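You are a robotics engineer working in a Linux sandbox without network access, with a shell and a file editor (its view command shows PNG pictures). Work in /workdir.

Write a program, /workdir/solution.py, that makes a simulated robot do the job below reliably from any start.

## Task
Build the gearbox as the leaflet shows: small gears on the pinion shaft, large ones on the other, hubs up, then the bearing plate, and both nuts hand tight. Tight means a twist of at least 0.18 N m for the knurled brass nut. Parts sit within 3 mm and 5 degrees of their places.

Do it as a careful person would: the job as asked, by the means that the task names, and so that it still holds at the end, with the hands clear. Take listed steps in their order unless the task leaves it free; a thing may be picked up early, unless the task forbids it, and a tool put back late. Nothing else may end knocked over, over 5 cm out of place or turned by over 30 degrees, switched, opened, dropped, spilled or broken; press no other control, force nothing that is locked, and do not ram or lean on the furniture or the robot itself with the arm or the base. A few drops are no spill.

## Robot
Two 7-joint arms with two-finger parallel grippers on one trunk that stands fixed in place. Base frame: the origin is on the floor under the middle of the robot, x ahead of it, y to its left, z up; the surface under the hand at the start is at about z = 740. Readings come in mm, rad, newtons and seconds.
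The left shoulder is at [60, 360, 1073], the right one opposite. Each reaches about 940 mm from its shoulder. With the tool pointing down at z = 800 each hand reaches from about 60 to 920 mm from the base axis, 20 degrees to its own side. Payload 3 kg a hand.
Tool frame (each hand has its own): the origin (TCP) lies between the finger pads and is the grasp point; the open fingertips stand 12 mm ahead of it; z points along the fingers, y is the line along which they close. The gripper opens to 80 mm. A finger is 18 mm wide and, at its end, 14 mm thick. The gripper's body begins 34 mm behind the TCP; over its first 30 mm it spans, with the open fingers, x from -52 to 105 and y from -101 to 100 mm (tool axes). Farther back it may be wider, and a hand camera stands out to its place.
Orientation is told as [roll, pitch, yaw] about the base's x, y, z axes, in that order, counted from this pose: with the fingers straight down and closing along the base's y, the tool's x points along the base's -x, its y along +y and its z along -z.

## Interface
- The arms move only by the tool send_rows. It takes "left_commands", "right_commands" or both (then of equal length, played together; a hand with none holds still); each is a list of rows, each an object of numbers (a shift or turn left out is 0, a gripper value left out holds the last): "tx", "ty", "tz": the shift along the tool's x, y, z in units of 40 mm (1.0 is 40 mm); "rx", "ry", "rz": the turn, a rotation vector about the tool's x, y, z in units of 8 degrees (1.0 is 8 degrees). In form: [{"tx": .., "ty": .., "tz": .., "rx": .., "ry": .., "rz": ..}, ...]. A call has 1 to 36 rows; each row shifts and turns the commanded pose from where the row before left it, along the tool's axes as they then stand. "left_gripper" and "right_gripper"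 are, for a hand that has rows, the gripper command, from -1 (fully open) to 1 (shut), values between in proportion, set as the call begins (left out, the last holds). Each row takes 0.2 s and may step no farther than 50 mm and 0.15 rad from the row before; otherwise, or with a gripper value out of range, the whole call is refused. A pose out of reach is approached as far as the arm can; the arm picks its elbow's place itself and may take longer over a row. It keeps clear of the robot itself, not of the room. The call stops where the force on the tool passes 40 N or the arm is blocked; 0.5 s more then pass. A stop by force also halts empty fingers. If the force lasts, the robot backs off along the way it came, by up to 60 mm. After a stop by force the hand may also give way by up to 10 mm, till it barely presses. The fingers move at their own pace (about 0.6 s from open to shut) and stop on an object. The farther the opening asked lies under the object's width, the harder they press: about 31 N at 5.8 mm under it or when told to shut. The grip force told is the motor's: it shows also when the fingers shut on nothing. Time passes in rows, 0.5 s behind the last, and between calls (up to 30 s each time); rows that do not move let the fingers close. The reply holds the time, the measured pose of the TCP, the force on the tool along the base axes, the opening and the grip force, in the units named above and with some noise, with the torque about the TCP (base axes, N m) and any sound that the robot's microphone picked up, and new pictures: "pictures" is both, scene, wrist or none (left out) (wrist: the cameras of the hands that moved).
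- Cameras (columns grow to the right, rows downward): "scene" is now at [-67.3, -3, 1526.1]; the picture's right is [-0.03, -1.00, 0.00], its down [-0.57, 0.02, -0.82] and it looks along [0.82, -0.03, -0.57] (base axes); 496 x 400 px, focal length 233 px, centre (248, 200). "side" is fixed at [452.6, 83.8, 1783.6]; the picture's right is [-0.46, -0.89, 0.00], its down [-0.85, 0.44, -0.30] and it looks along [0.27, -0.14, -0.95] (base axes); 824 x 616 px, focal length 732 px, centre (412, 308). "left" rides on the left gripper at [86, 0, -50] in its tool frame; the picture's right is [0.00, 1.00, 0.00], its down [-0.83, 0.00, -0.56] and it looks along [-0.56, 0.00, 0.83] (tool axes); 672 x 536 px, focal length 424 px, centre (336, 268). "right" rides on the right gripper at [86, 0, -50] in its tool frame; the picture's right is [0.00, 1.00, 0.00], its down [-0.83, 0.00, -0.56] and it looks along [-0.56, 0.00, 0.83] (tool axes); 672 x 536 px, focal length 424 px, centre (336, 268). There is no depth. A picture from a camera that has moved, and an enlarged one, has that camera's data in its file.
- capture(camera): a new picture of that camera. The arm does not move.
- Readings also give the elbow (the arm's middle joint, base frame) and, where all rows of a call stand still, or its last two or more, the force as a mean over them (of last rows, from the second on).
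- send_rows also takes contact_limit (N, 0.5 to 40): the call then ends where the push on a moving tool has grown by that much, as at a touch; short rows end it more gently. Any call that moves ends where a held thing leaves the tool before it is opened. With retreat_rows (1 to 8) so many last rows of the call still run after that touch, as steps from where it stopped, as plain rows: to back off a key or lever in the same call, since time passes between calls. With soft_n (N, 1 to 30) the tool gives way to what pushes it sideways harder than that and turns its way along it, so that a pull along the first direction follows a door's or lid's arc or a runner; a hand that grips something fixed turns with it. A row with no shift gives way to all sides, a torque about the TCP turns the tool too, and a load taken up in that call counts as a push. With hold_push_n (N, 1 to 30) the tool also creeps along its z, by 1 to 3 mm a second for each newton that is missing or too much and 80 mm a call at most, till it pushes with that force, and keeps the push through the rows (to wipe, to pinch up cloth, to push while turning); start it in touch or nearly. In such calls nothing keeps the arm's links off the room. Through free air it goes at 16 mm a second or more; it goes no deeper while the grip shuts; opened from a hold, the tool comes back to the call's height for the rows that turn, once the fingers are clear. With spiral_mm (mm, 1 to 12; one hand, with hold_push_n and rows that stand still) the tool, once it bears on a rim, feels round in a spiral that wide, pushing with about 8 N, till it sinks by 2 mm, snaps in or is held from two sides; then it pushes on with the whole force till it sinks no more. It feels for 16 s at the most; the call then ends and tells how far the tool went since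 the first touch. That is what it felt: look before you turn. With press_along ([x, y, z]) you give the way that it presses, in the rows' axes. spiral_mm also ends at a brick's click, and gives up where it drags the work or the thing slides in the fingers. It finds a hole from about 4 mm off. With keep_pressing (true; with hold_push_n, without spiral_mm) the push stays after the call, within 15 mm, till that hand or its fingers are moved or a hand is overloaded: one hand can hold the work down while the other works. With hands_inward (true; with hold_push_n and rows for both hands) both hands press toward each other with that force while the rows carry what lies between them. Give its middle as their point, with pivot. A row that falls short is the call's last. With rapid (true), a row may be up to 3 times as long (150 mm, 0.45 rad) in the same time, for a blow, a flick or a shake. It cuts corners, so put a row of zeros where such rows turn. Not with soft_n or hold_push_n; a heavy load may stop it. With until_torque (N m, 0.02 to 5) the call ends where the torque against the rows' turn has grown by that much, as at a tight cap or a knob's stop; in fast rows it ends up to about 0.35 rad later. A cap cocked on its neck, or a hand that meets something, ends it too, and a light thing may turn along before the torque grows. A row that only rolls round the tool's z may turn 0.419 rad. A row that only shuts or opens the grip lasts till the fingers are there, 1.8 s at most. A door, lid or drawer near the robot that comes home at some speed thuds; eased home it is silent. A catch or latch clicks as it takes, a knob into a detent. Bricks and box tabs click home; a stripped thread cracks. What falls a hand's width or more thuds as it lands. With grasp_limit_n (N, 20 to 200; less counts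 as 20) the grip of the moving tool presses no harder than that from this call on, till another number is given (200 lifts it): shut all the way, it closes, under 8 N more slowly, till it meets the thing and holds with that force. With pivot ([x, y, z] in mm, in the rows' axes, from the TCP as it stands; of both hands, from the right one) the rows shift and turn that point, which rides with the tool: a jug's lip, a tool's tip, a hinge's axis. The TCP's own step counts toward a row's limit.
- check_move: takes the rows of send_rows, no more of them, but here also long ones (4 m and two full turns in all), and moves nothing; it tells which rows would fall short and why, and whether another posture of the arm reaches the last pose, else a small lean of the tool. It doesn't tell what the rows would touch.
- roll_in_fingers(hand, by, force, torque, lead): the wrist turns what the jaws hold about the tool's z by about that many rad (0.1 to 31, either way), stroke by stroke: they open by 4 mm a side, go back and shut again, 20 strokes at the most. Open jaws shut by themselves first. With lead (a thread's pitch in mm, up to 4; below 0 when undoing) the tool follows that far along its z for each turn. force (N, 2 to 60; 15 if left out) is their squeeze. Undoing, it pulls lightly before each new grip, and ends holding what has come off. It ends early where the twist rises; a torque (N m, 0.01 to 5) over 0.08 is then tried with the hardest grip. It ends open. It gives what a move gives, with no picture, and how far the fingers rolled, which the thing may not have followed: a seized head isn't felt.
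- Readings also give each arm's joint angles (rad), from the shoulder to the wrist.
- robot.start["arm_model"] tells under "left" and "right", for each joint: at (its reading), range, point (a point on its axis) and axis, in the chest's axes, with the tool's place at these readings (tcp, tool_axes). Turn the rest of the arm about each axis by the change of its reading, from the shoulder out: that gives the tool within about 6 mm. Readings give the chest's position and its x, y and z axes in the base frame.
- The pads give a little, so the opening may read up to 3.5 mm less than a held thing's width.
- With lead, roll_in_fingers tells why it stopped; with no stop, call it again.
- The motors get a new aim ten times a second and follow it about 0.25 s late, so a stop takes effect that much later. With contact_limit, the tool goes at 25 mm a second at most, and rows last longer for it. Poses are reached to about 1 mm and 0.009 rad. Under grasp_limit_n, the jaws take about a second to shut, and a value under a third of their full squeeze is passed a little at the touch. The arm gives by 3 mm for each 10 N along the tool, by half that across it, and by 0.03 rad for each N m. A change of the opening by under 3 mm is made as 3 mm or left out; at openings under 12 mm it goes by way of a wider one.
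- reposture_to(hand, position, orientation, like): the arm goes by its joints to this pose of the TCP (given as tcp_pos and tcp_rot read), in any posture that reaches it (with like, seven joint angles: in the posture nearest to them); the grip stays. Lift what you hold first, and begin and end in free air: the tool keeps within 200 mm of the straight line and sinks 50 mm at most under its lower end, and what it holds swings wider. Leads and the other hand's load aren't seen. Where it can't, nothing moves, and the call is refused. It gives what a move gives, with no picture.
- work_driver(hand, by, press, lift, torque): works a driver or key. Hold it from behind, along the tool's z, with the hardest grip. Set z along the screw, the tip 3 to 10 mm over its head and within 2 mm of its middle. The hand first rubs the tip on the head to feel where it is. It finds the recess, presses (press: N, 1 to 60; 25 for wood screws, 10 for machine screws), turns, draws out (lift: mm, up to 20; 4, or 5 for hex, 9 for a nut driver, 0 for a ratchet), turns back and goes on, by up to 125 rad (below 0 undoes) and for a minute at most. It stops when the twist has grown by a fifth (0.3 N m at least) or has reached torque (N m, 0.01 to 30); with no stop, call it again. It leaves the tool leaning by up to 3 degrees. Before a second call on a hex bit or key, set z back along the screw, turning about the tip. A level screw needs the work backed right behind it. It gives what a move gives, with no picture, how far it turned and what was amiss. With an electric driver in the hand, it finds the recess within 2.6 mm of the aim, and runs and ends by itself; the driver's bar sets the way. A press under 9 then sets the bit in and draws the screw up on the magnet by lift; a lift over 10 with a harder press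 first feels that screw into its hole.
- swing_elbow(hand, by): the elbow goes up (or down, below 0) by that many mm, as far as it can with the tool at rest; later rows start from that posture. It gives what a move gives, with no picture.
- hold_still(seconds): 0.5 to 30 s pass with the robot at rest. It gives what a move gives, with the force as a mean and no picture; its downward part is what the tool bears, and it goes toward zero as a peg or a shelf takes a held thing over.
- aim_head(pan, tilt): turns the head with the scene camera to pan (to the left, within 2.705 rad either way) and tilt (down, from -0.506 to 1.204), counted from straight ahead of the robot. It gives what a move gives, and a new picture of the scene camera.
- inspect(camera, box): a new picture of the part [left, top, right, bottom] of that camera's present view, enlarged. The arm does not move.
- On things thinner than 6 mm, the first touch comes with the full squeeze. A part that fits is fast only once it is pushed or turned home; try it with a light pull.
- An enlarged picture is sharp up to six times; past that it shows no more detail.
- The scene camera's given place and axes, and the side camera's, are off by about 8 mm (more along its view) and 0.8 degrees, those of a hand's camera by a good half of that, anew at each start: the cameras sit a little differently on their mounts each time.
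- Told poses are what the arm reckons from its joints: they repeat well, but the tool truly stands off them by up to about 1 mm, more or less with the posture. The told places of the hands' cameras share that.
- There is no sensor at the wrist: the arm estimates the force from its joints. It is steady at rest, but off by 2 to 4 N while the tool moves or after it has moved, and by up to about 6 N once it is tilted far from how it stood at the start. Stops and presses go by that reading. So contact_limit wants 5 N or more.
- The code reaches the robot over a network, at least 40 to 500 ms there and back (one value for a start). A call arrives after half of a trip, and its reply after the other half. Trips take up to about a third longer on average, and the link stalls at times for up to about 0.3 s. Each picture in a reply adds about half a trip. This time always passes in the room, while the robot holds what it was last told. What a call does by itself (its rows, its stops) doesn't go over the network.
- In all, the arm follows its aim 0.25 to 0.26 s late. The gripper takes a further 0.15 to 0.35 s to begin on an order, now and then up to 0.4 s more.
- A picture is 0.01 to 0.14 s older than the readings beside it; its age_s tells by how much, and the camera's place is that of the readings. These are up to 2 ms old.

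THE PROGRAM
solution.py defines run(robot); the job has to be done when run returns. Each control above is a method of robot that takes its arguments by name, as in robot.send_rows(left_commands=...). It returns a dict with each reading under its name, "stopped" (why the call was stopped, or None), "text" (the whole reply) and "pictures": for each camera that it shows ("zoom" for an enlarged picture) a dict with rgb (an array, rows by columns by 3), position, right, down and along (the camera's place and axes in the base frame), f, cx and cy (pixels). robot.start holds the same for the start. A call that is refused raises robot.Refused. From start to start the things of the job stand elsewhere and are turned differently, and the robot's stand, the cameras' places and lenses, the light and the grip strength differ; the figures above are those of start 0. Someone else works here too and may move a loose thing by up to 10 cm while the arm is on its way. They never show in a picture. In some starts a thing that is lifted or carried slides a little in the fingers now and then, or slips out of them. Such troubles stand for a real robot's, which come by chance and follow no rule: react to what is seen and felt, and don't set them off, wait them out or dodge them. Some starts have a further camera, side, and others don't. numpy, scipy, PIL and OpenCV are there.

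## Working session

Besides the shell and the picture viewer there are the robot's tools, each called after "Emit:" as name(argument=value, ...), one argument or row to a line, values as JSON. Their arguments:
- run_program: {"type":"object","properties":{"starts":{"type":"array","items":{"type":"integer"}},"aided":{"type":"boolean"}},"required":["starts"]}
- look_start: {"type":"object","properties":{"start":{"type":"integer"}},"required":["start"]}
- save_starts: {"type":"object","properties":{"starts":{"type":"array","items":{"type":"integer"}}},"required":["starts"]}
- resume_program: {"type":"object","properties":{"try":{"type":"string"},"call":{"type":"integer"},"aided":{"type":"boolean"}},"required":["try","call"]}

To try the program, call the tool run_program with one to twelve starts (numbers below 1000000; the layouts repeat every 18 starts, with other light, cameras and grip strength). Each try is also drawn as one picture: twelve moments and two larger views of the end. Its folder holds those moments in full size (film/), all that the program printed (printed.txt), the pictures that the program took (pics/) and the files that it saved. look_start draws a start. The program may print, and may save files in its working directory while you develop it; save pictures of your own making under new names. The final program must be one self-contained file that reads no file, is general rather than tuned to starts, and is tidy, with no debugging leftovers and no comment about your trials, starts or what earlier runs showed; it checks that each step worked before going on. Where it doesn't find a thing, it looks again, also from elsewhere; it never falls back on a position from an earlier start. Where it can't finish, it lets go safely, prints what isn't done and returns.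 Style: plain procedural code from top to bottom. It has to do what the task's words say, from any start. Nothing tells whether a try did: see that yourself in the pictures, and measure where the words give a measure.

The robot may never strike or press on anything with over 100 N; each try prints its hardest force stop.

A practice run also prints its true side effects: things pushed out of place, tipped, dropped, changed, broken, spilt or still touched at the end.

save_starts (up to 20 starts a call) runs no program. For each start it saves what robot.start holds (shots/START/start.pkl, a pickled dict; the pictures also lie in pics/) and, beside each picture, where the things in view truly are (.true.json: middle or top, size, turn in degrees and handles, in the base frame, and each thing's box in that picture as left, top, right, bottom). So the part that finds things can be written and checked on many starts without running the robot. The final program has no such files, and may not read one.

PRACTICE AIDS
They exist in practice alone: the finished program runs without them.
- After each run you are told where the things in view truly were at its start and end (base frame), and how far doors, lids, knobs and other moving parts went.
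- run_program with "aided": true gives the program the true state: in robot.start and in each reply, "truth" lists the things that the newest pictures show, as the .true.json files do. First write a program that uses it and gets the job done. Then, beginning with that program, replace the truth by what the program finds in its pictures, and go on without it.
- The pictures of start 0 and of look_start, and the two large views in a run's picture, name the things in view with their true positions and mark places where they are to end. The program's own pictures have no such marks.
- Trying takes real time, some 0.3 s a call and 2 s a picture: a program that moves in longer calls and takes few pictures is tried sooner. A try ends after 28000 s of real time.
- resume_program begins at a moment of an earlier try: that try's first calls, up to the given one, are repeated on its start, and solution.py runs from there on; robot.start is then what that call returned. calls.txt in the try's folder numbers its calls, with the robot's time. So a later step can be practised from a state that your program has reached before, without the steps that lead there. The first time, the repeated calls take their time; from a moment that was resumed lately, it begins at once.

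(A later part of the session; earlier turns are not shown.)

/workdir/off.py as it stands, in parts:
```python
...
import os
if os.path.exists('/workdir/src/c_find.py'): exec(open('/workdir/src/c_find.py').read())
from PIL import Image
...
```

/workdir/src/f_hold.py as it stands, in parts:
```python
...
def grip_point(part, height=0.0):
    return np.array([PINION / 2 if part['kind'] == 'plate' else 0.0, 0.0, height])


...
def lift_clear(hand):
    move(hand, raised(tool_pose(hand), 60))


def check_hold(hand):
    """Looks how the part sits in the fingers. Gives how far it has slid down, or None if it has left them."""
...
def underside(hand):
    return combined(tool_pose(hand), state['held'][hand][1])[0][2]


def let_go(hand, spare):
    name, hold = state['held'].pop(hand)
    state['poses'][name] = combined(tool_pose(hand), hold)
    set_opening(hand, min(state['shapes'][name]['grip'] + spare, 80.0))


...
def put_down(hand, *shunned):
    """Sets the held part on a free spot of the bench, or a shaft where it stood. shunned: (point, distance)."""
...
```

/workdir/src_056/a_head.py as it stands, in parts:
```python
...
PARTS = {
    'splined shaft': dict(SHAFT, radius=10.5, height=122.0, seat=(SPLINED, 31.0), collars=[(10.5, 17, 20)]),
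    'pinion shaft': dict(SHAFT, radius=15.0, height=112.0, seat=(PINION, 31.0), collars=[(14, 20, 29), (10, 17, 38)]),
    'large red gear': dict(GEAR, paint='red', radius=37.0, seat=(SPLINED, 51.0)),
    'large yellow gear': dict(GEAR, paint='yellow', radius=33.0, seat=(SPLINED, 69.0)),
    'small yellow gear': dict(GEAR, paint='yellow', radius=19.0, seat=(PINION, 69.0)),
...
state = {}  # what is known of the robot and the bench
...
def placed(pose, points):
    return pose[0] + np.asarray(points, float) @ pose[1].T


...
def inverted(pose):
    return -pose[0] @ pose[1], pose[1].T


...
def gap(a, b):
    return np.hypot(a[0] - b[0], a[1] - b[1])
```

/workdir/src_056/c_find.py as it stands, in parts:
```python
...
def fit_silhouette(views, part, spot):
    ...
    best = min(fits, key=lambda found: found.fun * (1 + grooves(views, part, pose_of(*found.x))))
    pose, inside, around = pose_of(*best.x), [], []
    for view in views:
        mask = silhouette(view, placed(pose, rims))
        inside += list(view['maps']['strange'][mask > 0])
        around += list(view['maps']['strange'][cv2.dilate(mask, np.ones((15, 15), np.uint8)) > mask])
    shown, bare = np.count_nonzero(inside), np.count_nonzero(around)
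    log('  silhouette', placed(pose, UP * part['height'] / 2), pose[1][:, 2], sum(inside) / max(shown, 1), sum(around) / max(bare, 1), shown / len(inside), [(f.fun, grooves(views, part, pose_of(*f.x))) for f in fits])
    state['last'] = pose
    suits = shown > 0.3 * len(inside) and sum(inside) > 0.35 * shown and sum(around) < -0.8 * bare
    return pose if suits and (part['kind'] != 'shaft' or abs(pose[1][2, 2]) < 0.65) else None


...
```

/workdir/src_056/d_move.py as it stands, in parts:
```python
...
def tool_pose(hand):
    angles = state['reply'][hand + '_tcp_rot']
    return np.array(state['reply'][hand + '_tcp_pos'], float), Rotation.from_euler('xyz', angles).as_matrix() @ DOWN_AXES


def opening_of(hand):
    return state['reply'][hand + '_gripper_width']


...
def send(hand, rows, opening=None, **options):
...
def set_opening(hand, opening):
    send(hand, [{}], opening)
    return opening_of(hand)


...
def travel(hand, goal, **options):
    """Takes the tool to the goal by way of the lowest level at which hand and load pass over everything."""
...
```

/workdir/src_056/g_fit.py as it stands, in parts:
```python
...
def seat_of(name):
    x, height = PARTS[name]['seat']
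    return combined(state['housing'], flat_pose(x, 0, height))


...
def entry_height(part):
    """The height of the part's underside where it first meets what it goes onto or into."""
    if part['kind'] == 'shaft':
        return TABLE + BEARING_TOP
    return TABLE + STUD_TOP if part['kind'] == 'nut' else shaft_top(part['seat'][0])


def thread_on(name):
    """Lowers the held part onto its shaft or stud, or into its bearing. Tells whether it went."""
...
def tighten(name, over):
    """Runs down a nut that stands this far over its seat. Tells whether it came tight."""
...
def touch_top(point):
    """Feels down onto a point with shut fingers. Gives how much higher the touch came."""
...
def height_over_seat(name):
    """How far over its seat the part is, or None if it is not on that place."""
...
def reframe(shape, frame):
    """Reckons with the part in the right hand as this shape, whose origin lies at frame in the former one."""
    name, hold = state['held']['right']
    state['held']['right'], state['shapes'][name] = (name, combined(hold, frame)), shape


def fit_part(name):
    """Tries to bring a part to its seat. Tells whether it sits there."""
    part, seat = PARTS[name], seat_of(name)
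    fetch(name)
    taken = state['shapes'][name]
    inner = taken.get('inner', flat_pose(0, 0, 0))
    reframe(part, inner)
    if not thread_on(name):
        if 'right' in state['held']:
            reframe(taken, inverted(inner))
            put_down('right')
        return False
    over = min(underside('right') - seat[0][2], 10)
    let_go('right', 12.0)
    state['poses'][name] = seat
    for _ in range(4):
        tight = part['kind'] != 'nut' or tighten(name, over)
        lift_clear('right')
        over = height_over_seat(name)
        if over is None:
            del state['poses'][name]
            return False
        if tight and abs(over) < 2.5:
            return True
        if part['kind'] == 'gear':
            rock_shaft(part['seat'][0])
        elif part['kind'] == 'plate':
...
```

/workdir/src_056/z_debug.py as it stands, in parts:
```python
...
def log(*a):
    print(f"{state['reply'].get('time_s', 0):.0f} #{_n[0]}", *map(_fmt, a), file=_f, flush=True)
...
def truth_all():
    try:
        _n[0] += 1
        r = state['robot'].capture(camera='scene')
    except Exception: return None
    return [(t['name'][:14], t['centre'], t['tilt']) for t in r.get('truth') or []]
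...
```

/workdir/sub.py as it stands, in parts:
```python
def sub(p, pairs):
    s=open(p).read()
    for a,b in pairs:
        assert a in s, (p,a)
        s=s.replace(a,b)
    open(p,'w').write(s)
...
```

```bash
cd /workdir && cat sub.py && python - <<'E'
from sub import *
import re
p='src/g_fit.py'
s=open(p).read()
old=s[s.index("    if not thread_on(name):\n        if 'right' in state['held']:"):s.index("        lift_clear('right')\n        over = height_over_seat(name)")]
new='''    went, over = thread_on(name), None
    if went:
        over = min(underside('right') - seat[0][2], 10)
        let_go('right', 12.0)
    elif 'right' in state['held']:
        reframe(taken, inverted(inner))
        put_down('right')
        return False
    elif gap(tool_pose('right')[0], seat[0]) > 50:  # if it has slipped out any nearer, it may be on its seat
        return False
    state['poses'][name] = seat
    for _ in range(4):
        tight = part['kind'] != 'nut' or over is not None and tighten(name, over)
'''
s=s.replace(old,new)
open(p,'w').write(s)
p='src/c_find.py'
s=open(p).read()
s=s.replace("    state['last'] = pose\n","")
open(p,'w').write(s)
E
cat > x8.py <<'E'

# test: parts are dropped just over their seats
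_carry = carry
_rng = np.random.default_rng()
_dropped = set()
def carry(hand, goal):
    name = state['held'][hand][0]
    seat = seat_of(name)
    if name in _dropped or not _WANT(name) or gap(goal[0], seat[0]) > 45 or goal[0][2] < 860: return _carry(hand, goal)
    _dropped.add(name)
    off = np.array([*_rng.normal(0, _SIGMA, 2), 0])
    travel(hand, (goal[0] + off, goal[1]))
    if opening_of(hand) < PARTS[name]['grip'] - 4: return check_hold(hand)
    del state['held'][hand]
    set_opening(hand, PARTS[name]['grip'] + 5)
    send(hand, [{}] * 6)
    set_opening(hand, 0)
    key = name.replace(' gear', '').replace('first ', '').replace('second ', '')
    log('DROP', name, off, [t for t in truth_all() or [] if key[:14] in t[0] or 'nut' in name and 'brass' in t[0]])
    return None
_SIGMA = 1.2
_WANT = lambda name: True
E
sh mk.sh x8.py; tail -45 src/g_fit.py | head -30
```

```text
def sub(p, pairs):
    s=open(p).read()
    for a,b in pairs:
        assert a in s, (p,a)
        s=s.replace(a,b)
    open(p,'w').write(s)
def between(p,a,b,new):
    s=open(p).read();i=s.index(a);j=s.index(b,i) if b else len(s)
    open(p,'w').write(s[:i]+new+s[j:])
        return False
    elif gap(tool_pose('right')[0], seat[0]) > 50:  # if it has slipped out any nearer, it may be on its seat
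        return False
    state['poses'][name] = seat
    for _ in range(4):
        tight = part['kind'] != 'nut' or over is not None and tighten(name, over)
        lift_clear('right')
        over = height_over_seat(name)
        if over is None:
            del state['poses'][name]
            return False
        if tight and abs(over) < 2.5:
            return True
        if part['kind'] == 'gear':
            rock_shaft(part['seat'][0])
        elif part['kind'] == 'plate':
            touch_top(placed(seat, grip_point(part, part['height'] + over)))
    raise RuntimeError(f'the {name} does not go home')


def hands_clear():
    for hand in list(state['held']):
        put_down(hand)
    for hand in SIDE:
        park(hand)


def run(robot):
    state.update(robot=robot, reply=robot.start, aim={}, held={}, poses={}, shapes=dict(PARTS), fitted=[],
                 leaflet=[], touches=[], stood={},
```

Emit:
run_program(
  starts=[0,1,2,3],
  aided=true,
)

```text
start 0: the program ran to its end; ended at 827 s after 377 calls; force stops 0; side effects: none; picture: runs/058_start0/film.png
truly, at the start (base frame, mm): pinion shaft middle [855.0, -272.0, 804.0], turned -106.0 degrees; splined shaft middle [836.0, -339.0, 809.0], turned -106.0 degrees; large red marked gear middle [610.0, -265.0, 749.0], turned -63.0 degrees; large yellow marked gear middle [729.0, 220.0, 749.0], turned -114.0 degrees; small yellow marked gear middle [588.0, -374.0, 749.0], turned 106.0 degrees; large green marked gear middle [729.0, -214.0, 749.0], turned -147.0 degrees; small green marked gear middle [599.0, 206.0, 749.0], turned 134.0 degrees; large blue marked gear middle [717.0, -313.0, 749.0], turned -157.0 degrees; small blue marked gear middle [602.0, 299.0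, 749.0], turned 171.0 degrees; bearing plate middle [629.0, -44.0, 746.0], turned -85.0 degrees; knurled brass nut middle [606.0, 116.0, 747.0], turned -13.0 degrees; knurled brass nut middle [895.0, 175.0, 747.0], turned -5.0 degrees
truly, at the end (base frame, mm): pinion shaft middle [730.0, -47.0, 799.0], turned -89.0 degrees; splined shaft middle [798.0, -160.0, 801.0], turned -109.0 degrees; large red marked gear middle [610.0, -265.0, 749.0], turned -63.0 degrees; large yellow marked gear middle [729.0, 220.0, 749.0], turned -114.0 degrees; small yellow marked gear middle [588.0, -374.0, 749.0], turned 106.0 degrees; large green marked gear middle [729.0, -214.0, 749.0], turned -147.0 degrees; small green marked gear middle [599.0, 206.0, 749.0], turned 134.0 degrees; large blue marked gear middle [717.0, -313.0, 749.0], turned -157.0 degrees; small blue marked gear middle [602.0, 299.0, 749.0], turned 171.0 degrees; bearing plate middle [626.0, -44.0, 746.0], turned -87.0 degrees; knurled brass nut middle [570.0, 140.0, 747.0], turned -13.0 degrees; knurled brass nut middle [895.0, 175.0, 747.0], turned -5.0 degrees
Stopped, as the pinion shaft could not be taken. Not fitted: pinion shaft, large red gear, large yellow gear, small yellow gear, large green gear, small green gear, large blue gear, small blue gear, bearing plate, first nut, second nut

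start 1: the program ran to its end; ended at 492 s after 176 calls; force stops 0; side effects: none; picture: runs/058_start1/film.png
truly, at the start (base frame, mm): pinion shaft middle [887.0, -235.0, 804.0], turned -87.0 degrees; splined shaft middle [890.0, -305.0, 809.0], turned -87.0 degrees; large red marked gear middle [609.0, -213.0, 749.0], turned -58.0 degrees; large yellow marked gear middle [698.0, 169.0, 749.0], turned -106.0 degrees; small yellow marked gear middle [629.0, -318.0, 749.0], turned 63.0 degrees; large green marked gear middle [780.0, -245.0, 749.0], turned -171.0 degrees; small green marked gear middle [581.0, 186.0, 749.0], turned 140.0 degrees; large blue marked gear middle [786.0, -346.0, 749.0], turned -142.0 degrees; small blue marked gear middle [714.0, 327.0, 749.0], turned 152.0 degrees; bearing plate middle [644.0, -37.0, 746.0], turned -98.0 degrees; knurled brass nut middle [580.0, -33.0, 747.0], turned 10.0 degrees; knurled brass nut middle [773.0, 150.0, 747.0], turned 13.0 degrees; shaft block middle [888.0, -270.0, 752.0], turned -87.0 degrees
truly, at the end (base frame, mm): pinion shaft middle [884.0, -21.0, 752.0], turned 85.0 degrees; splined shaft middle [760.0, -94.0, 832.0], turned -90.0 degrees; large red marked gear middle [609.0, -213.0, 749.0], turned -58.0 degrees; large yellow marked gear middle [698.0, 169.0, 749.0], turned -106.0 degrees; small yellow marked gear middle [629.0, -318.0, 749.0], turned 63.0 degrees; large green marked gear middle [780.0, -245.0, 749.0], turned -171.0 degrees; small green marked gear middle [581.0, 186.0, 749.0], turned 140.0 degrees; large blue marked gear middle [786.0, -346.0, 749.0], turned -142.0 degrees; small blue marked gear middle [714.0, 327.0, 749.0], turned 152.0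 degrees; bearing plate middle [644.0, -37.0, 746.0], turned -98.0 degrees; knurled brass nut middle [580.0, -33.0, 747.0], turned 10.0 degrees; knurled brass nut middle [773.0, 150.0, 747.0], turned 13.0 degrees
Stopped, as the pinion shaft could not be taken. Not fitted: pinion shaft, large red gear, large yellow gear, small yellow gear, large green gear, small green gear, large blue gear, small blue gear, bearing plate, first nut, second nut

start 2: the program ran to its end; ended at 370 s after 159 calls; force stops 0; side effects: none; picture: runs/058_start2/film.png
truly, at the start (base frame, mm): pinion shaft middle [844.0, -264.0, 804.0], turned -73.0 degrees; splined shaft middle [864.0, -330.0, 809.0], turned -73.0 degrees; large red marked gear middle [605.0, -259.0, 749.0], turned -48.0 degrees; large yellow marked gear middle [711.0, 165.0, 749.0], turned -76.0 degrees; small yellow marked gear middle [577.0, -361.0, 749.0], turned 85.0 degrees; large green marked gear middle [719.0, -245.0, 749.0], turned -136.0 degrees; small green marked gear middle [610.0, 206.0, 749.0], turned 101.0 degrees; large blue marked gear middle [725.0, -373.0, 749.0], turned 167.0 degrees; small blue marked gear middle [750.0, 320.0, 749.0], turned 140.0 degrees; bearing plate middle [625.0, -40.0, 746.0], turned -94.0 degrees; knurled brass nut middle [663.0, 96.0, 747.0], turned 0.0 degrees; knurled brass nut middle [757.0, 246.0, 747.0], turned -9.0 degrees; shaft block middle [854.0, -297.0, 752.0], turned -73.0 degrees
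truly, at the end (base frame, mm): pinion shaft middle [760.0, -46.0, 827.0], turned -68.0 degrees; splined shaft middle [760.0, -94.0, 832.0], turned -60.0 degrees; large red marked gear middle [762.0, -93.0, 894.0], turned 0.0 degrees; large yellow marked gear middle [711.0, 165.0, 749.0], turned -76.0 degrees; small yellow marked gear middle [577.0, -361.0, 749.0], turned 85.0 degrees; large green marked gear middle [719.0, -245.0, 749.0], turned -136.0 degrees; small green marked gear middle [610.0, 206.0, 749.0], turned 101.0 degrees; large blue marked gear middle [725.0, -373.0, 749.0], turned 167.0 degrees; small blue marked gear middle [750.0, 320.0, 749.0], turned 140.0 degrees; bearing plate middle [625.0, -40.0, 746.0], turned -94.0 degrees; knurled brass nut middle [663.0, 96.0, 747.0], turned 0.0 degrees; knurled brass nut middle [757.0, 246.0, 747.0], turned -9.0 degrees
Stopped, as the large red gear is not to be found. Not fitted: large red gear, large yellow gear, small yellow gear, large green gear, small green gear, large blue gear, small blue gear, bearing plate, first nut, second nut

start 3: the program ran to its end; ended at 291 s after 153 calls; force stops 0; side effects: none; picture: runs/058_start3/film.png
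truly, at the start (base frame, mm): pinion shaft middle [848.0, -287.0, 804.0], turned -105.0 degrees; splined shaft middle [830.0, -354.0, 809.0], turned -105.0 degrees; large red marked gear middle [617.0, -287.0, 749.0], turned -60.0 degrees; large yellow marked gear middle [728.0, 180.0, 749.0], turned -128.0 degrees; small yellow marked gear middle [622.0, -428.0, 749.0], turned 104.0 degrees; large green marked gear middle [728.0, -263.0, 749.0], turned -121.0 degrees; small green marked gear middle [594.0, 200.0, 749.0], turned 121.0 degrees; large blue marked gear middle [698.0, -392.0, 749.0], turned 177.0 degrees; small blue marked gear middle [624.0, 312.0, 749.0], turned 120.0 degrees; bearing plate middle [589.0, -43.0, 746.0], turned -80.0 degrees; knurled brass nut middle [625.0, 102.0, 747.0], turned -19.0 degrees; knurled brass nut middle [706.0, 267.0, 747.0], turned 18.0 degrees
truly, at the end (base frame, mm): pinion shaft middle [760.0, -46.0, 827.0], turned -108.0 degrees; splined shaft middle [760.0, -94.0, 832.0], turned -100.0 degrees; large red marked gear middle [758.0, -91.0, 894.0], turned -16.0 degrees; large yellow marked gear middle [728.0, 180.0, 749.0], turned -128.0 degrees; small yellow marked gear middle [622.0, -428.0, 749.0], turned 104.0 degrees; large green marked gear middle [728.0, -263.0, 749.0], turned -121.0 degrees; small green marked gear middle [594.0, 200.0, 749.0], turned 121.0 degrees; large blue marked gear middle [698.0, -392.0, 749.0], turned 177.0 degrees; small blue marked gear middle [624.0, 312.0, 749.0], turned 120.0 degrees; bearing plate middle [589.0, -43.0, 746.0], turned -80.0 degrees; knurled brass nut middle [625.0, 102.0, 747.0], turned -19.0 degrees; knurled brass nut middle [706.0, 267.0, 747.0],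 turned 18.0 degrees; shaft block middle [839.0, -320.0, 752.0], turned -105.0 degrees
Stopped, as the large red gear is not to be found. Not fitted: large red gear, large yellow gear, small yellow gear, large green gear, small green gear, large blue gear, small blue gear, bearing plate, first nut, second nut
```

```bash
cd /workdir && for i in 0 1 2 3; do echo == $i; grep -E "DROP|top|seated|examine|silhou|drag|LOST|STOP|touch|inserted" runs/058_start$i/log.txt | cut -c1-200 | head -30; done
```

```text
== 0
92 #52 DROP splined shaft [-1.22 -0.986 0.000] ((splined shaft (760.0 -97.0 849.0) 6))
98 #56   top 2.40
119 #69 DROP pinion shaft [1.96 0.710 0.000] ((pinion shaft (646.0 10.00 758.0) 85))
125 #73   top -8.40
145 #82   silhouette [645.1 9.57 757.9] [-0.406 -0.909 0.091] 0.871 -0.908 0.662 ((-11886.7 0.125) (-9721.3 0.043))
145 #82 examine pinion shaft [653.3 29.6 750.0] True (((646.0 10.00 758.0) -13.00 85))
196 #105   silhouette [645.3 9.68 758.0] [-0.403 -0.910 0.092] 0.865 -0.927 0.663 ((-12107.5 0.116) (-9890.1 0.045))
196 #105 examine pinion shaft [656.3 23.2 750.0] True (((646.0 10.00 758.0) -13.00 85))
196 #105 drag pinion shaft [-38.3 92.4 0.000]
227 #110   dragged [-38.4 91.9 -10.75] None
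249 #120   silhouette [612.1 91.5 751.8] [-0.389 -0.918 -0.075] 0.791 -0.869 1.000 ((-12696.2 0.054) (-16297.3 0.093))
249 #120 examine pinion shaft [615.1 95.4 750.0] True (((613.0 92.0 752.0) 155.0 95))
287 #139   silhouette [625.3 102.1 751.6] [-0.775 -0.627 -0.079] 0.765 -0.871 1.000 ((-15838.9 0.074) (-12117.8 0.049))
287 #139 examine pinion shaft [627.8 104.8 750.0] True (((626.0 103.0 752.0) 127.0 95))
321 #151 inserted pinion shaft True 787.4 seat 771.0 entry 788.0 (4.40 -5.20 0.800) (TRUE (([31.5 -0.856 32.3] 15)))
326 #152    STOP send_rows stopped in row 3 (right hand): it sank and bears again, or is held from two sides; the commanded pose is now the measured one ((479.3 398.9 999.4) (752.7 -43.4 868.8))
326 #152   spiral 771.3 [752.7 -43.4 868.8] stopped in row 3 (right hand): it sank and bears again, or is held from two sides; the commanded pose is now the measured one  the first touch: [1.6, 2.9, -
stopped in row 3 (right hand): it sank and bears again, or is held from two sides; the commanded pose is now the measured one
327 #153 inserted pinion shaft False 771.2 seat 771.0 entry 788.0 (5.20 -5.60 7.00) (TRUE (([30.4 -0.204 35.0] 19)))
336 #158   top -8.80
350 #166   silhouette [725.0 -41.1 779.3] [-0.840 -0.165 0.517] 0.739 -0.891 0.170 ((-2468.5 0.069) (-2126.1 0.091))
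350 #166 examine pinion shaft [688.0 -44.0 750.0] False (((730.0 -47.0 799.0) -89.0 90))
379 #181   silhouette [728.8 -44.4 784.3] [-0.924 -0.080 0.373] 0.766 -0.855 0.149 ((-2603.1 0.063) (-2286.3 0.089))
379 #181 examine pinion shaft [687.2 -35.2 750.0] False (((730.0 -47.0 799.0) -89.0 90))
396 #187   silhouette [793.2 -166.4 836.8] [0.733 -0.587 -0.345] 0.659 -0.908 0.168 ((-3831.8 0.369) (0.000 0.026))
396 #187 examine pinion shaft [867.2 -212.3 750.0] False (((730.0 -47.0 799.0) -89.0 90))
429 #202   silhouette [725.0 -42.6 777.9] [-0.840 -0.122 0.529] 0.754 -0.896 0.173 ((-2440.4 0.069) (-1996.9 0.058))
429 #202 examine pinion shaft [666.4 -35.9 750.0] False (((730.0 -47.0 799.0) -89.0 90))
464 #217   silhouette [722.2 -36.9 777.5] [-0.780 -0.264 0.568] 0.686 -0.888 0.179 ((-2296.4 0.072) (-1998.4 0.053))
464 #217 examine pinion shaft [667.7 -34.6 750.0] False (((730.0 -47.0 799.0) -89.0 90))
== 1
110 #51 DROP splined shaft [0.912 -3.33 0.000] ((splined shaft (767.0 -96.0 842.0) 7))
112 #52    STOP send_rows stopped in row 2 (right hand): the held thing left the tool; the commanded pose is now the measured one ((481.7 399.7 1000.2) (760.6 -98.1 958.4))
118 #55   top -0.300
142 #67 DROP pinion shaft [-2.34 0.195 0.000] ((pinion shaft (884.0 -21.0 752.0) 95))
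150 #71   top -7.90
168 #79   silhouette [882.9 -20.8 751.3] [0.996 0.002 -0.086] 0.703 -0.945 0.969 ((-10968.0 0.016) (-7274.8 0.054))
168 #79 examine pinion shaft [884.5 -21.0 750.0] True (((884.0 -21.0 752.0) 85.0 95))
168 #79 drag pinion shaft None
194 #87   silhouette [882.7 -20.8 751.1] [0.997 -0.000 -0.082] 0.707 -0.943 0.961 ((-10598.1 0.011) (-7176.0 0.053))
194 #87 examine pinion shaft [878.4 -20.5 750.0] True (((884.0 -21.0 752.0) 85.0 95))
194 #87 drag pinion shaft None
221 #95   silhouette [883.3 -21.3 751.6] [0.997 -0.001 -0.082] 0.708 -0.946 0.964 ((-10579.9 0.013) (-7260.1 0.054))
221 #95 examine pinion shaft [878.5 -20.6 750.0] True (((884.0 -21.0 752.0) 85.0 95))
221 #95 drag pinion shaft None
248 #103   silhouette [883.0 -21.1 751.1] [0.997 -0.004 -0.082] 0.706 -0.949 0.961 ((-10526.2 0.011) (-7130.7 0.051))
248 #103 examine pinion shaft [878.4 -20.6 750.0] True (((884.0 -21.0 752.0) 85.0 95))
248 #103 drag pinion shaft None
275 #111   silhouette [882.9 -20.8 751.0] [0.997 -0.006 -0.078] 0.700 -0.942 0.962 ((-10478.1 0.012) (-7049.0 0.051))
275 #111 examine pinion shaft [877.9 -20.2 750.0] True (((884.0 -21.0 752.0) 85.0 95))
275 #111 drag pinion shaft None
302 #119   silhouette [883.3 -20.8 751.1] [0.997 0.002 -0.081] 0.699 -0.947 0.963 ((-10484.1 0.010) (-7125.8 0.055))
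302 #119 examine pinion shaft [878.1 -20.4 750.0] True (((884.0 -21.0 752.0) 85.0 95))
302 #119 drag pinion shaft None
328 #127   silhouette [883.1 -20.8 751.6] [0.996 0.005 -0.087] 0.709 -0.944 0.963 ((-10613.0 0.012) (-7261.9 0.056))
328 #127 examine pinion shaft [877.9 -20.3 750.0] True (((884.0 -21.0 752.0) 85.0 95))
328 #127 drag pinion shaft None
355 #135   silhouette [849.4 -22.3 758.2] [0.999 -0.015 -0.047] 0.680 -0.528 0.625 ((-6870.9 0.024) (-8089.6 0.021))
355 #135 examine pinion shaft [847.7 -19.43 750.0] False (((884.0 -21.0 752.0) 85.0 95))
373 #141   silhouette [883.1 -21.0 751.4] [0.997 -0.004 -0.081] 0.703 -0.943 0.969 ((-7411.2 0.031) (-10833.2 0.016))
373 #141 examine pinion shaft [902.3 -20.4 750.0] True (((884.0 -21.0 752.0) 85.0 95))
== 2
109 #52 DROP splined shaft [0.258 -1.30 0.000] ((splined shaft (760.0 -94.0 832.0) 0))
117 #56   top -0.200
142 #69 DROP pinion shaft [-0.828 -0.144 0.000] ((pinion shaft (760.0 -46.0 827.0) 0))
149 #73   top 0.000
174 #86 DROP large red gear [0.771 1.45 0.000] ((large red mark (762.0 -93.0 894.0) 17))
180 #89   seated large red gear 0.257 93.7 (((762.0 -93.0 894.0) 0.000 17))
184 #91   seated large red gear 0.313 93.9 (((762.0 -93.0 894.0) 0.000 17))
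188 #93   seated large red gear 0.354 94.3 (((762.0 -93.0 894.0) 0.000 17))
207 #101   silhouette [900.8 -133.4 786.7] [-0.939 -0.240 -0.247] 0.000 -1.000 0.000 ((0.000 0.004) (0.000 0.001))
207 #101 examine large red gear [865.4 -120.0 750.0] False (((762.0 -93.0 894.0) 0.000 17))
228 #107   silhouette [919.1 -156.2 795.4] [-0.271 -0.852 -0.448] 0.000 0.000 0.000 ((0.000 0.017) (0.000 0.009))
228 #107 examine large red gear [863.5 -195.1 750.0] False (((762.0 -93.0 894.0) 0.000 17))
253 #115   silhouette [744.4 -86.8 907.0] [-0.494 -0.258 -0.830] 0.644 -0.033 0.280 ((-25039.4 0.073) (-21552.0 0.072))
253 #115 examine large red gear [863.5 -78.4 750.0] False (((762.0 -93.0 894.0) 0.000 17))
284 #124   silhouette [915.0 38.7 783.7] [-0.993 -0.053 -0.101] 0.000 -1.000 0.000 ((0.000 0.009) (0.000 0.007))
284 #124 examine large red gear [889.4 49.1 750.0] False (((762.0 -93.0 894.0) 0.000 17))
== 3
91 #52 DROP splined shaft [0.558 1.28 0.000] ((splined shaft (760.0 -94.0 832.0) 0))
96 #56   top 0.900
116 #69 DROP pinion shaft [-0.730 -0.521 0.000] ((pinion shaft (760.0 -46.0 827.0) 0))
122 #73   top 0.900
142 #86 DROP large red gear [0.552 -1.44 0.000] ((large red mark (758.0 -91.0 894.0) 27))
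147 #89   seated large red gear 0.175 95.0 (((758.0 -91.0 894.0) -16.00 27))
149 #91   seated large red gear 0.175 95.0 (((758.0 -91.0 894.0) -16.00 27))
153 #93   seated large red gear 0.313 87.2 (((758.0 -91.0 894.0) -16.00 27))
168 #101   silhouette [944.4 -167.0 796.0] [-0.637 -0.605 -0.478] 0.000 0.000 0.000 ((0.000 0.142) (0.000 0.026))
168 #101 examine large red gear [876.1 -174.3 750.0] False (((758.0 -91.0 894.0) -16.00 27))
188 #109   silhouette [753.5 -90.1 894.8] [-0.327 0.570 0.754] 0.846 0.116 0.316 ((-37056.4 0.099) (-32794.5 0.160))
188 #109 examine large red gear [883.2 -88.7 750.0] False (((758.0 -91.0 894.0) -16.00 27))
215 #118   silhouette [942.5 40.3 779.0] [0.756 -0.500 0.421] 0.000 0.000 0.000 ((0.000 0.055) (0.000 0.081))
215 #118 examine large red gear [879.4 38.8 750.0] False (((758.0 -91.0 894.0) -16.00 27))
```

View /workdir/runs/058_start2/film.png

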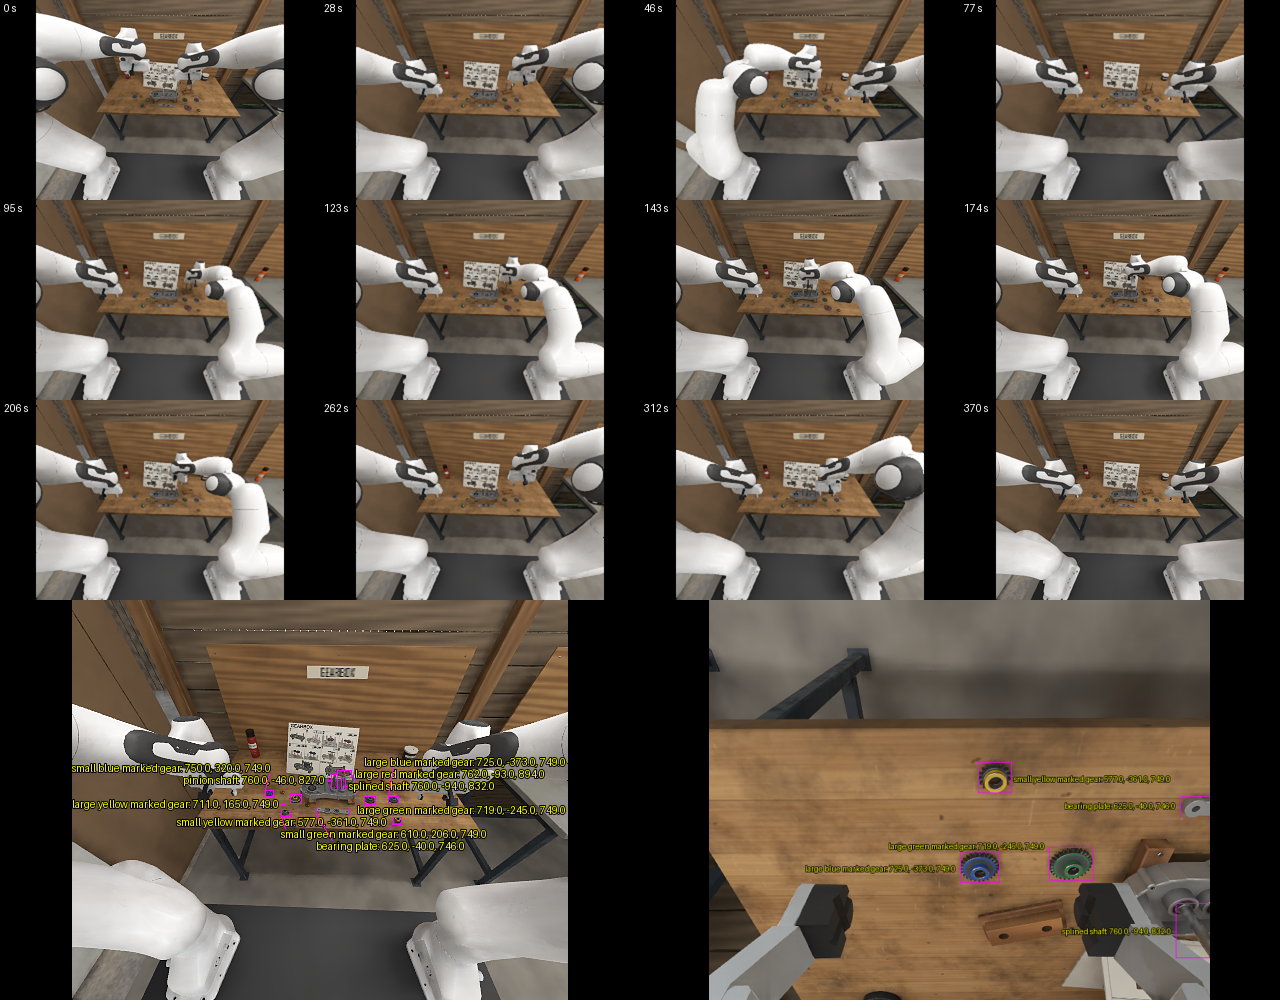

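```bash
cd /workdir && python - <<'E'
from sub import *
sub('src/g_fit.py',[("""    elif gap(tool_pose('right')[0], seat[0]) > 50:  # if it has slipped out any nearer, it may be on its seat
        return False
""","""    elif gap(tool_pose('right')[0], seat[0]) > 50:
        return False
    elif part['kind'] != 'shaft':  # it has slipped out over its seat, and may hang there aslant
        touch_top(placed(seat, grip_point(part, entry_height(part) - seat[0][2])))
""")])
sub('x8.py',[("_WANT = lambda name: True","_WANT = lambda name: 'shaft' not in name")])
E
sh mk.sh x8.py
```

```text
(no output)
```

Emit:
run_program(
  starts=[0,1,2,3],
  aided=true,
)

```text
start 0: the program ran to its end; ended at 944 s after 372 calls; force stops 0; side effects: none; picture: runs/059_start0/film.png
truly, at the start (base frame, mm): pinion shaft middle [855.0, -272.0, 804.0], turned -106.0 degrees; splined shaft middle [836.0, -339.0, 809.0], turned -106.0 degrees; large red marked gear middle [610.0, -265.0, 749.0], turned -63.0 degrees; large yellow marked gear middle [729.0, 220.0, 749.0], turned -114.0 degrees; small yellow marked gear middle [588.0, -374.0, 749.0], turned 106.0 degrees; large green marked gear middle [729.0, -214.0, 749.0], turned -147.0 degrees; small green marked gear middle [599.0, 206.0, 749.0], turned 134.0 degrees; large blue marked gear middle [717.0, -313.0, 749.0], turned -157.0 degrees; small blue marked gear middle [602.0, 299.0, 749.0], turned 171.0 degrees; bearing plate middle [629.0, -44.0, 746.0], turned -85.0 degrees; knurled brass nut middle [606.0, 116.0, 747.0], turned -13.0 degrees; knurled brass nut middle [895.0, 175.0, 747.0], turned -5.0 degrees
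truly, at the end (base frame, mm): pinion shaft middle [760.0, -46.0, 827.0], turned -118.0 degrees; splined shaft middle [760.0, -94.0, 832.0], turned -103.0 degrees; large red marked gear middle [760.0, -94.0, 800.0], turned -18.0 degrees; large yellow marked gear middle [760.0, -94.0, 818.0], turned -69.0 degrees; small yellow marked gear middle [760.0, -46.0, 818.0], turned 168.0 degrees; large green marked gear middle [760.0, -94.0, 836.0], turned -114.0 degrees; small green marked gear middle [760.0, -46.0, 836.0], turned 151.0 degrees; large blue marked gear middle [760.0, -94.0, 854.0], turned -116.0 degrees; small blue marked gear middle [760.0, -46.0, 854.0], turned -133.0 degrees; bearing plate middle [760.0, -75.0, 870.0], turned -90.0 degrees; knurled brass nut middle [760.0, -148.0, 881.0], turned 9.0 degrees; knurled brass nut middle [760.0, -2.0, 881.0], turned 50.0 degrees

start 1: the program ran to its end; ended at 293 s after 134 calls; force stops 0; side effects: gb red large on the floor; picture: runs/059_start1/film.png
truly, at the start (base frame, mm): pinion shaft middle [887.0, -235.0, 804.0], turned -87.0 degrees; splined shaft middle [890.0, -305.0, 809.0], turned -87.0 degrees; large red marked gear middle [609.0, -213.0, 749.0], turned -58.0 degrees; large yellow marked gear middle [698.0, 169.0, 749.0], turned -106.0 degrees; small yellow marked gear middle [629.0, -318.0, 749.0], turned 63.0 degrees; large green marked gear middle [780.0, -245.0, 749.0], turned -171.0 degrees; small green marked gear middle [581.0, 186.0, 749.0], turned 140.0 degrees; large blue marked gear middle [786.0, -346.0, 749.0], turned -142.0 degrees; small blue marked gear middle [714.0, 327.0, 749.0], turned 152.0 degrees; bearing plate middle [644.0, -37.0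, 746.0], turned -98.0 degrees; knurled brass nut middle [580.0, -33.0, 747.0], turned 10.0 degrees; knurled brass nut middle [773.0, 150.0, 747.0], turned 13.0 degrees; shaft block middle [888.0, -270.0, 752.0], turned -87.0 degrees
truly, at the end (base frame, mm): pinion shaft middle [760.0, -46.0, 827.0], turned -89.0 degrees; splined shaft middle [760.0, -94.0, 832.0], turned -83.0 degrees; large red marked gear middle [321.0, -95.0, 9.0], turned -5.0 degrees; large yellow marked gear middle [698.0, 169.0, 749.0], turned -106.0 degrees; small yellow marked gear middle [629.0, -318.0, 749.0], turned 63.0 degrees; large green marked gear middle [780.0, -245.0, 749.0], turned -171.0 degrees; small green marked gear middle [581.0, 186.0, 749.0], turned 140.0 degrees; large blue marked gear middle [786.0, -346.0, 749.0], turned -142.0 degrees; small blue marked gear middle [714.0, 327.0, 749.0], turned 152.0 degrees; bearing plate middle [644.0, -37.0, 746.0], turned -98.0 degrees; knurled brass nut middle [551.0, 22.0, 747.0], turned 16.0 degrees; knurled brass nut middle [773.0, 150.0, 747.0], turned 13.0 degrees
Stopped, as the large red gear is not to be found. Not fitted: large red gear, large yellow gear, small yellow gear, large green gear, small green gear, large blue gear, small blue gear, bearing plate, first nut, second nut

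start 2: the program ran to its end; ended at 1163 s after 411 calls; force stops 0; side effects: none; picture: runs/059_start2/film.png
truly, at the start (base frame, mm): pinion shaft middle [844.0, -264.0, 804.0], turned -73.0 degrees; splined shaft middle [864.0, -330.0, 809.0], turned -73.0 degrees; large red marked gear middle [605.0, -259.0, 749.0], turned -48.0 degrees; large yellow marked gear middle [711.0, 165.0, 749.0], turned -76.0 degrees; small yellow marked gear middle [577.0, -361.0, 749.0], turned 85.0 degrees; large green marked gear middle [719.0, -245.0, 749.0], turned -136.0 degrees; small green marked gear middle [610.0, 206.0, 749.0], turned 101.0 degrees; large blue marked gear middle [725.0, -373.0, 749.0], turned 167.0 degrees; small blue marked gear middle [750.0, 320.0, 749.0], turned 140.0 degrees; bearing plate middle [625.0, -40.0, 746.0], turned -94.0 degrees; knurled brass nut middle [663.0, 96.0, 747.0], turned 0.0 degrees; knurled brass nut middle [757.0, 246.0, 747.0], turned -9.0 degrees; shaft block middle [854.0, -297.0, 752.0], turned -73.0 degrees
truly, at the end (base frame, mm): pinion shaft middle [760.0, -46.0, 827.0], turned -83.0 degrees; splined shaft middle [760.0, -94.0, 832.0], turned -76.0 degrees; large red marked gear middle [760.0, -94.0, 800.0], turned 10.0 degrees; large yellow marked gear middle [760.0, -94.0, 818.0], turned -30.0 degrees; small yellow marked gear middle [760.0, -46.0, 818.0], turned 119.0 degrees; large green marked gear middle [760.0, -94.0, 836.0], turned -90.0 degrees; small green marked gear middle [760.0, -46.0, 836.0], turned 134.0 degrees; large blue marked gear middle [760.0, -94.0, 854.0], turned -157.0 degrees; small blue marked gear middle [760.0, -46.0, 854.0], turned -166.0 degrees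; bearing plate middle [760.0, -75.0, 870.0], turned -90.0 degrees; knurled brass nut middle [760.0, -2.0, 881.0], turned -67.0 degrees; knurled brass nut middle [760.0, -148.0, 881.0], turned 5.0 degrees

start 3: the program ran to its end; ended at 626 s after 319 calls; force stops 0; side effects: none; picture: runs/059_start3/film.png
truly, at the start (base frame, mm): pinion shaft middle [848.0, -287.0, 804.0], turned -105.0 degrees; splined shaft middle [830.0, -354.0, 809.0], turned -105.0 degrees; large red marked gear middle [617.0, -287.0, 749.0], turned -60.0 degrees; large yellow marked gear middle [728.0, 180.0, 749.0], turned -128.0 degrees; small yellow marked gear middle [622.0, -428.0, 749.0], turned 104.0 degrees; large green marked gear middle [728.0, -263.0, 749.0], turned -121.0 degrees; small green marked gear middle [594.0, 200.0, 749.0], turned 121.0 degrees; large blue marked gear middle [698.0, -392.0, 749.0], turned 177.0 degrees; small blue marked gear middle [624.0, 312.0, 749.0], turned 120.0 degrees; bearing plate middle [589.0, -43.0, 746.0], turned -80.0 degrees; knurled brass nut middle [625.0, 102.0, 747.0], turned -19.0 degrees; knurled brass nut middle [706.0, 267.0, 747.0], turned 18.0 degrees
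truly, at the end (base frame, mm): pinion shaft middle [760.0, -46.0, 827.0], turned -104.0 degrees; splined shaft middle [760.0, -94.0, 832.0], turned -102.0 degrees; large red marked gear middle [760.0, -94.0, 800.0], turned -23.0 degrees; large yellow marked gear middle [760.0, -94.0, 818.0], turned -77.0 degrees; small yellow marked gear middle [760.0, -46.0, 818.0], turned 140.0 degrees; large green marked gear middle [760.0, -94.0, 836.0], turned -62.0 degrees; small green marked gear middle [755.0, -46.0, 884.0], turned 166.0 degrees; large blue marked gear middle [698.0, -392.0, 749.0], turned 177.0 degrees; small blue marked gear middle [624.0, 312.0, 749.0], turned 120.0 degrees; bearing plate middle [589.0, -43.0, 746.0], turned -80.0 degrees; knurled brass nut middle [625.0, 102.0, 747.0], turned -19.0 degrees; knurled brass nut middle [706.0, 267.0, 747.0], turned 18.0 degrees; shaft block middle [839.0, -321.0, 752.0], turned -105.0 degrees
Stopped, as the small green gear is not to be found. Not fitted: small green gear, large blue gear, small blue gear, bearing plate, first nut, second nut
```

```bash
cd /workdir && for i in 0 1 2 3; do echo == $i; grep -E "DROP|seated|examine|drag|LOST|STOP|touch|turn over" runs/059_start$i/log.txt | grep -v "torque asked"| cut -c1-150 | head -32; done
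```

```text
== 0
146 #86 DROP large red gear [-0.857 0.631 0.000] ((large red mark (760.0 -94.0 800.0) 0))
156 #92   seated large red gear 0.816 0.269 (((760.0 -94.0 800.0) -18.00 0))
212 #120 DROP large yellow gear [1.49 -0.798 0.000] ((large yellow m (760.0 -94.0 818.0) 0))
222 #126   seated large yellow gear 0.809 0.358 (((760.0 -94.0 818.0) -69.0 0))
244 #139 DROP small yellow gear [0.054 -1.46 0.000] ((small yellow m (760.0 -46.0 818.0) 0))
254 #145   seated small yellow gear 0.654 0.346 (((760.0 -46.0 818.0) 169.0 0))
276 #158 DROP large green gear [-1.56 0.415 0.000] ((large green ma (760.0 -94.0 836.0) 0))
286 #164   seated large green gear 0.820 0.327 (((760.0 -94.0 836.0) -115.0 0))
308 #177 DROP small green gear [3.22 0.457 0.000] ((small green ma (760.0 -46.0 836.0) 0))
318 #183   seated small green gear 0.731 0.256 (((760.0 -46.0 836.0) 151.0 0))
338 #196 DROP large blue gear [0.727 0.174 0.000] ((large blue mar (760.0 -94.0 854.0) 0))
348 #202   seated large blue gear 0.798 0.289 (((760.0 -94.0 854.0) -115.0 0))
401 #230 DROP small blue gear [1.52 1.74 0.000] ((small blue mar (760.0 -46.0 854.0) 0))
411 #236   seated small blue gear 0.809 0.261 (((760.0 -46.0 854.0) -133.0 0))
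451 #262 DROP bearing plate [-1.15 0.749 0.000] ((bearing plate (760.0 -75.0 870.0) 0))
461 #268   seated bearing plate 0.549 0.237 (((760.0 -75.0 870.0) -90.0 0))
483 #281 DROP first nut [1.61 1.48 0.000] ((knurled brass  (763.0 -147.0 890.0) 28) (knurled brass  (895.0 175.0 747.0) 0))
493 #287   seated first nut 0.904 7.31 (((760.0 -148.0 889.0) 32.0 0) ((895.0 175.0 747.0) -5.00 0))
496 #289   seated first nut 0.962 7.93 (((760.0 -148.0 889.0) 32.0 0) ((895.0 175.0 747.0) -5.00 0))
499 #291   seated first nut 1.000 7.73 (((760.0 -148.0 889.0) 32.0 0) ((895.0 175.0 747.0) -5.00 0))
676 #302    STOP send_rows stopped in row 3 (right hand): the torque grew by the amount asked; the commanded pose is now the measured one ((480.0 400.
691 #312   seated first nut 0.615 -0.196 (((760.0 -148.0 881.0) 9.00 0) ((895.0 175.0 747.0) -5.00 0))
745 #339 DROP second nut [2.77 0.418 0.000] ((knurled brass  (760.0 -148.0 881.0) 0) (knurled brass  (760.0 -2.00 889.0) 0))
756 #345   seated second nut 0.904 7.64 (((760.0 -148.0 881.0) 9.00 0) ((760.0 -2.00 889.0) 72.0 0))
758 #347   seated second nut 0.981 8.09 (((760.0 -148.0 881.0) 9.00 0) ((760.0 -2.00 889.0) 72.0 0))
762 #349   seated second nut 0.981 8.20 (((760.0 -148.0 881.0) 9.00 0) ((760.0 -2.00 889.0) 72.0 0))
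925 #360    STOP send_rows stopped in row 3 (right hand): the torque grew by the amount asked; the commanded pose is now the measured one ((479.1 399.
934 #365    STOP send_rows stopped in row 16 (right hand): the torque grew by the amount asked; the commanded pose is now the measured one ((479.1 399
939 #370   seated second nut 0.673 0.588 (((760.0 -148.0 881.0) 9.00 0) ((760.0 -2.00 881.0) 50.0 0))
== 1
177 #84 DROP large red gear [0.668 2.68 0.000] ((large red mark (321.0 -95.0 9.00) 0))
190 #90   seated large red gear 0.000 102.0 (((321.0 -95.0 9.00) -5.00 0))
193 #92   seated large red gear 0.000 102.0 (((321.0 -95.0 9.00) -5.00 0))
197 #94   seated large red gear 0.000 102.0 (((321.0 -95.0 9.00) -5.00 0))
== 2
173 #86 DROP large red gear [-0.165 0.993 0.000] ((large red mark (761.0 -96.0 894.0) 18))
185 #92   seated large red gear 0.823 0.043 (((760.0 -94.0 800.0) 10.00 0))
244 #120 DROP large yellow gear [-0.646 1.31 0.000] ((large yellow m (760.0 -94.0 818.0) 0))
257 #126   seated large yellow gear 0.801 0.111 (((760.0 -94.0 818.0) -31.0 0))
283 #139 DROP small yellow gear [1.59 -1.69 0.000] ((small yellow m (760.0 -46.0 818.0) 0))
296 #145   seated small yellow gear 0.731 0.058 (((760.0 -46.0 818.0) 119.0 0))
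320 #158 DROP large green gear [2.49 0.701 0.000] ((large green ma (760.0 -94.0 836.0) 0))
332 #164   seated large green gear 0.808 0.031 (((760.0 -94.0 836.0) -90.0 0))
358 #177 DROP small green gear [0.122 0.745 0.000] ((small green ma (760.0 -46.0 836.0) 0))
370 #183   seated small green gear 0.744 -0.085 (((760.0 -46.0 836.0) 134.0 0))
388 #192    STOP send_rows stopped in row 6 (right hand): the held thing left the tool; the commanded pose is now the measured one ((480.3 400.0 1000.
389 #194 LOST large blue gear [725.0 -370.4 931.4] ((large blue mar (724.0 -375.0 749.0) 0) (small blue mar (750.0 320.0 749.0) 0))
427 #212   seated large blue gear 0.808 0.293 (((760.0 -94.0 854.0) -157.0 0))
487 #240 DROP small blue gear [0.169 -1.91 0.000] ((small blue mar (760.0 -46.0 854.0) 0))
499 #246   seated small blue gear 0.809 -0.036 (((760.0 -46.0 854.0) -166.0 0))
546 #272 DROP bearing plate [1.21 1.49 0.000] ((bearing plate (760.0 -75.0 870.0) 0))
558 #278   seated bearing plate 0.556 0.742 (((760.0 -75.0 870.0) -90.0 0))
618 #306 DROP first nut [0.623 -2.12 0.000] ((knurled brass  (663.0 96.0 747.0) 0) (knurled brass  (815.0 -195.0 747.0) 0))
630 #312   seated first nut 0.269 -0.310 (((663.0 96.0 747.0) 0.000 0) ((815.0 -195.0 747.0) -12.00 0))
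634 #314   seated first nut 0.269 -0.310 (((663.0 96.0 747.0) 0.000 0) ((815.0 -195.0 747.0) -12.00 0))
638 #316   seated first nut 0.269 -0.310 (((663.0 96.0 747.0) 0.000 0) ((815.0 -195.0 747.0) -12.00 0))
904 #356    STOP send_rows stopped in row 4 (right hand): the torque grew by the amount asked; the commanded pose is now the measured one ((480.4 400.
924 #366   seated first nut 0.692 -0.079 (((663.0 96.0 747.0) 0.000 0) ((760.0 -148.0 881.0) 5.00 0))
951 #378 DROP second nut [-0.165 -0.381 0.000] ((knurled brass  (760.0 -2.00 889.0) 0) (knurled brass  (760.0 -148.0 881.0) 0))
963 #384   seated second nut 0.962 7.65 (((760.0 -2.00 889.0) -42.0 0) ((760.0 -148.0 881.0) 5.00 0))
966 #386   seated second nut 1.000 7.56 (((760.0 -2.00 889.0) -42.0 0) ((760.0 -148.0 881.0) 5.00 0))
971 #388   seated second nut 1.000 7.56 (((760.0 -2.00 889.0) -42.0 0) ((760.0 -148.0 881.0) 5.00 0))
1142 #399    STOP send_rows stopped in row 3 (right hand): the torque grew by the amount asked; the commanded pose is now the measured one ((480.4 400
1150 #404    STOP send_rows stopped in row 8 (right hand): the torque grew by the amount asked; the commanded pose is now the measured one ((480.4 400
1157 #409   seated second nut 0.692 0.788 (((760.0 -2.00 881.0) -67.0 0) ((760.0 -148.0 881.0) 5.00 0))
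== 3
138 #86 DROP large red gear [0.319 2.03 0.000] ((large red mark (760.0 -94.0 800.0) 0))
147 #92   seated large red gear 0.823 0.528 (((760.0 -94.0 800.0) -23.0 0))
198 #120 DROP large yellow gear [1.26 0.062 0.000] ((large yellow m (760.0 -94.0 818.0) 0))
208 #126   seated large yellow gear 0.794 0.123 (((760.0 -94.0 818.0) -80.0 0))
230 #139 DROP small yellow gear [0.060 0.989 0.000] ((small yellow m (760.0 -46.0 818.0) 0))
240 #145   seated small yellow gear 0.692 -0.013 (((760.0 -46.0 818.0) 147.0 0))
260 #158 DROP large green gear [-0.485 1.84 0.000] ((large green ma (760.0 -94.0 836.0) 0))
270 #164   seated large green gear 0.811 0.530 (((760.0 -94.0 836.0) -62.0 0))
331 #199 DROP small green gear [-1.81 1.90 0.000] ((small green ma (756.0 -44.0 884.0) 30))
339 #205   seated small green gear 0.462 45.8 (((757.0 -44.0 884.0) 171.0 26))
342 #207   seated small green gear 0.462 45.8 (((757.0 -44.0 884.0) 171.0 26))
346 #209   seated small green gear 0.487 38.3 (((757.0 -44.0 884.0) 171.0 26))
365 #219   seated small green gear 0.359 43.9 (((755.0 -46.0 884.0) 166.0 35))
368 #221   seated small green gear 0.359 43.9 (((755.0 -46.0 884.0) 166.0 35))
371 #223   seated small green gear 0.359 43.9 (((755.0 -46.0 884.0) 166.0 35))
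386 #231 examine small green gear [878.1 -130.5 750.0] False (((755.0 -46.0 884.0) 166.0 35))
418 #247 drag small green gear None
482 #265 drag small green gear None
562 #290 examine small green gear [880.3 125.0 750.0] False (((755.0 -46.0 884.0) 166.0 35))
590 #300 examine small green gear [844.0 1.30 750.0] False (((755.0 -46.0 884.0) 166.0 35))
```

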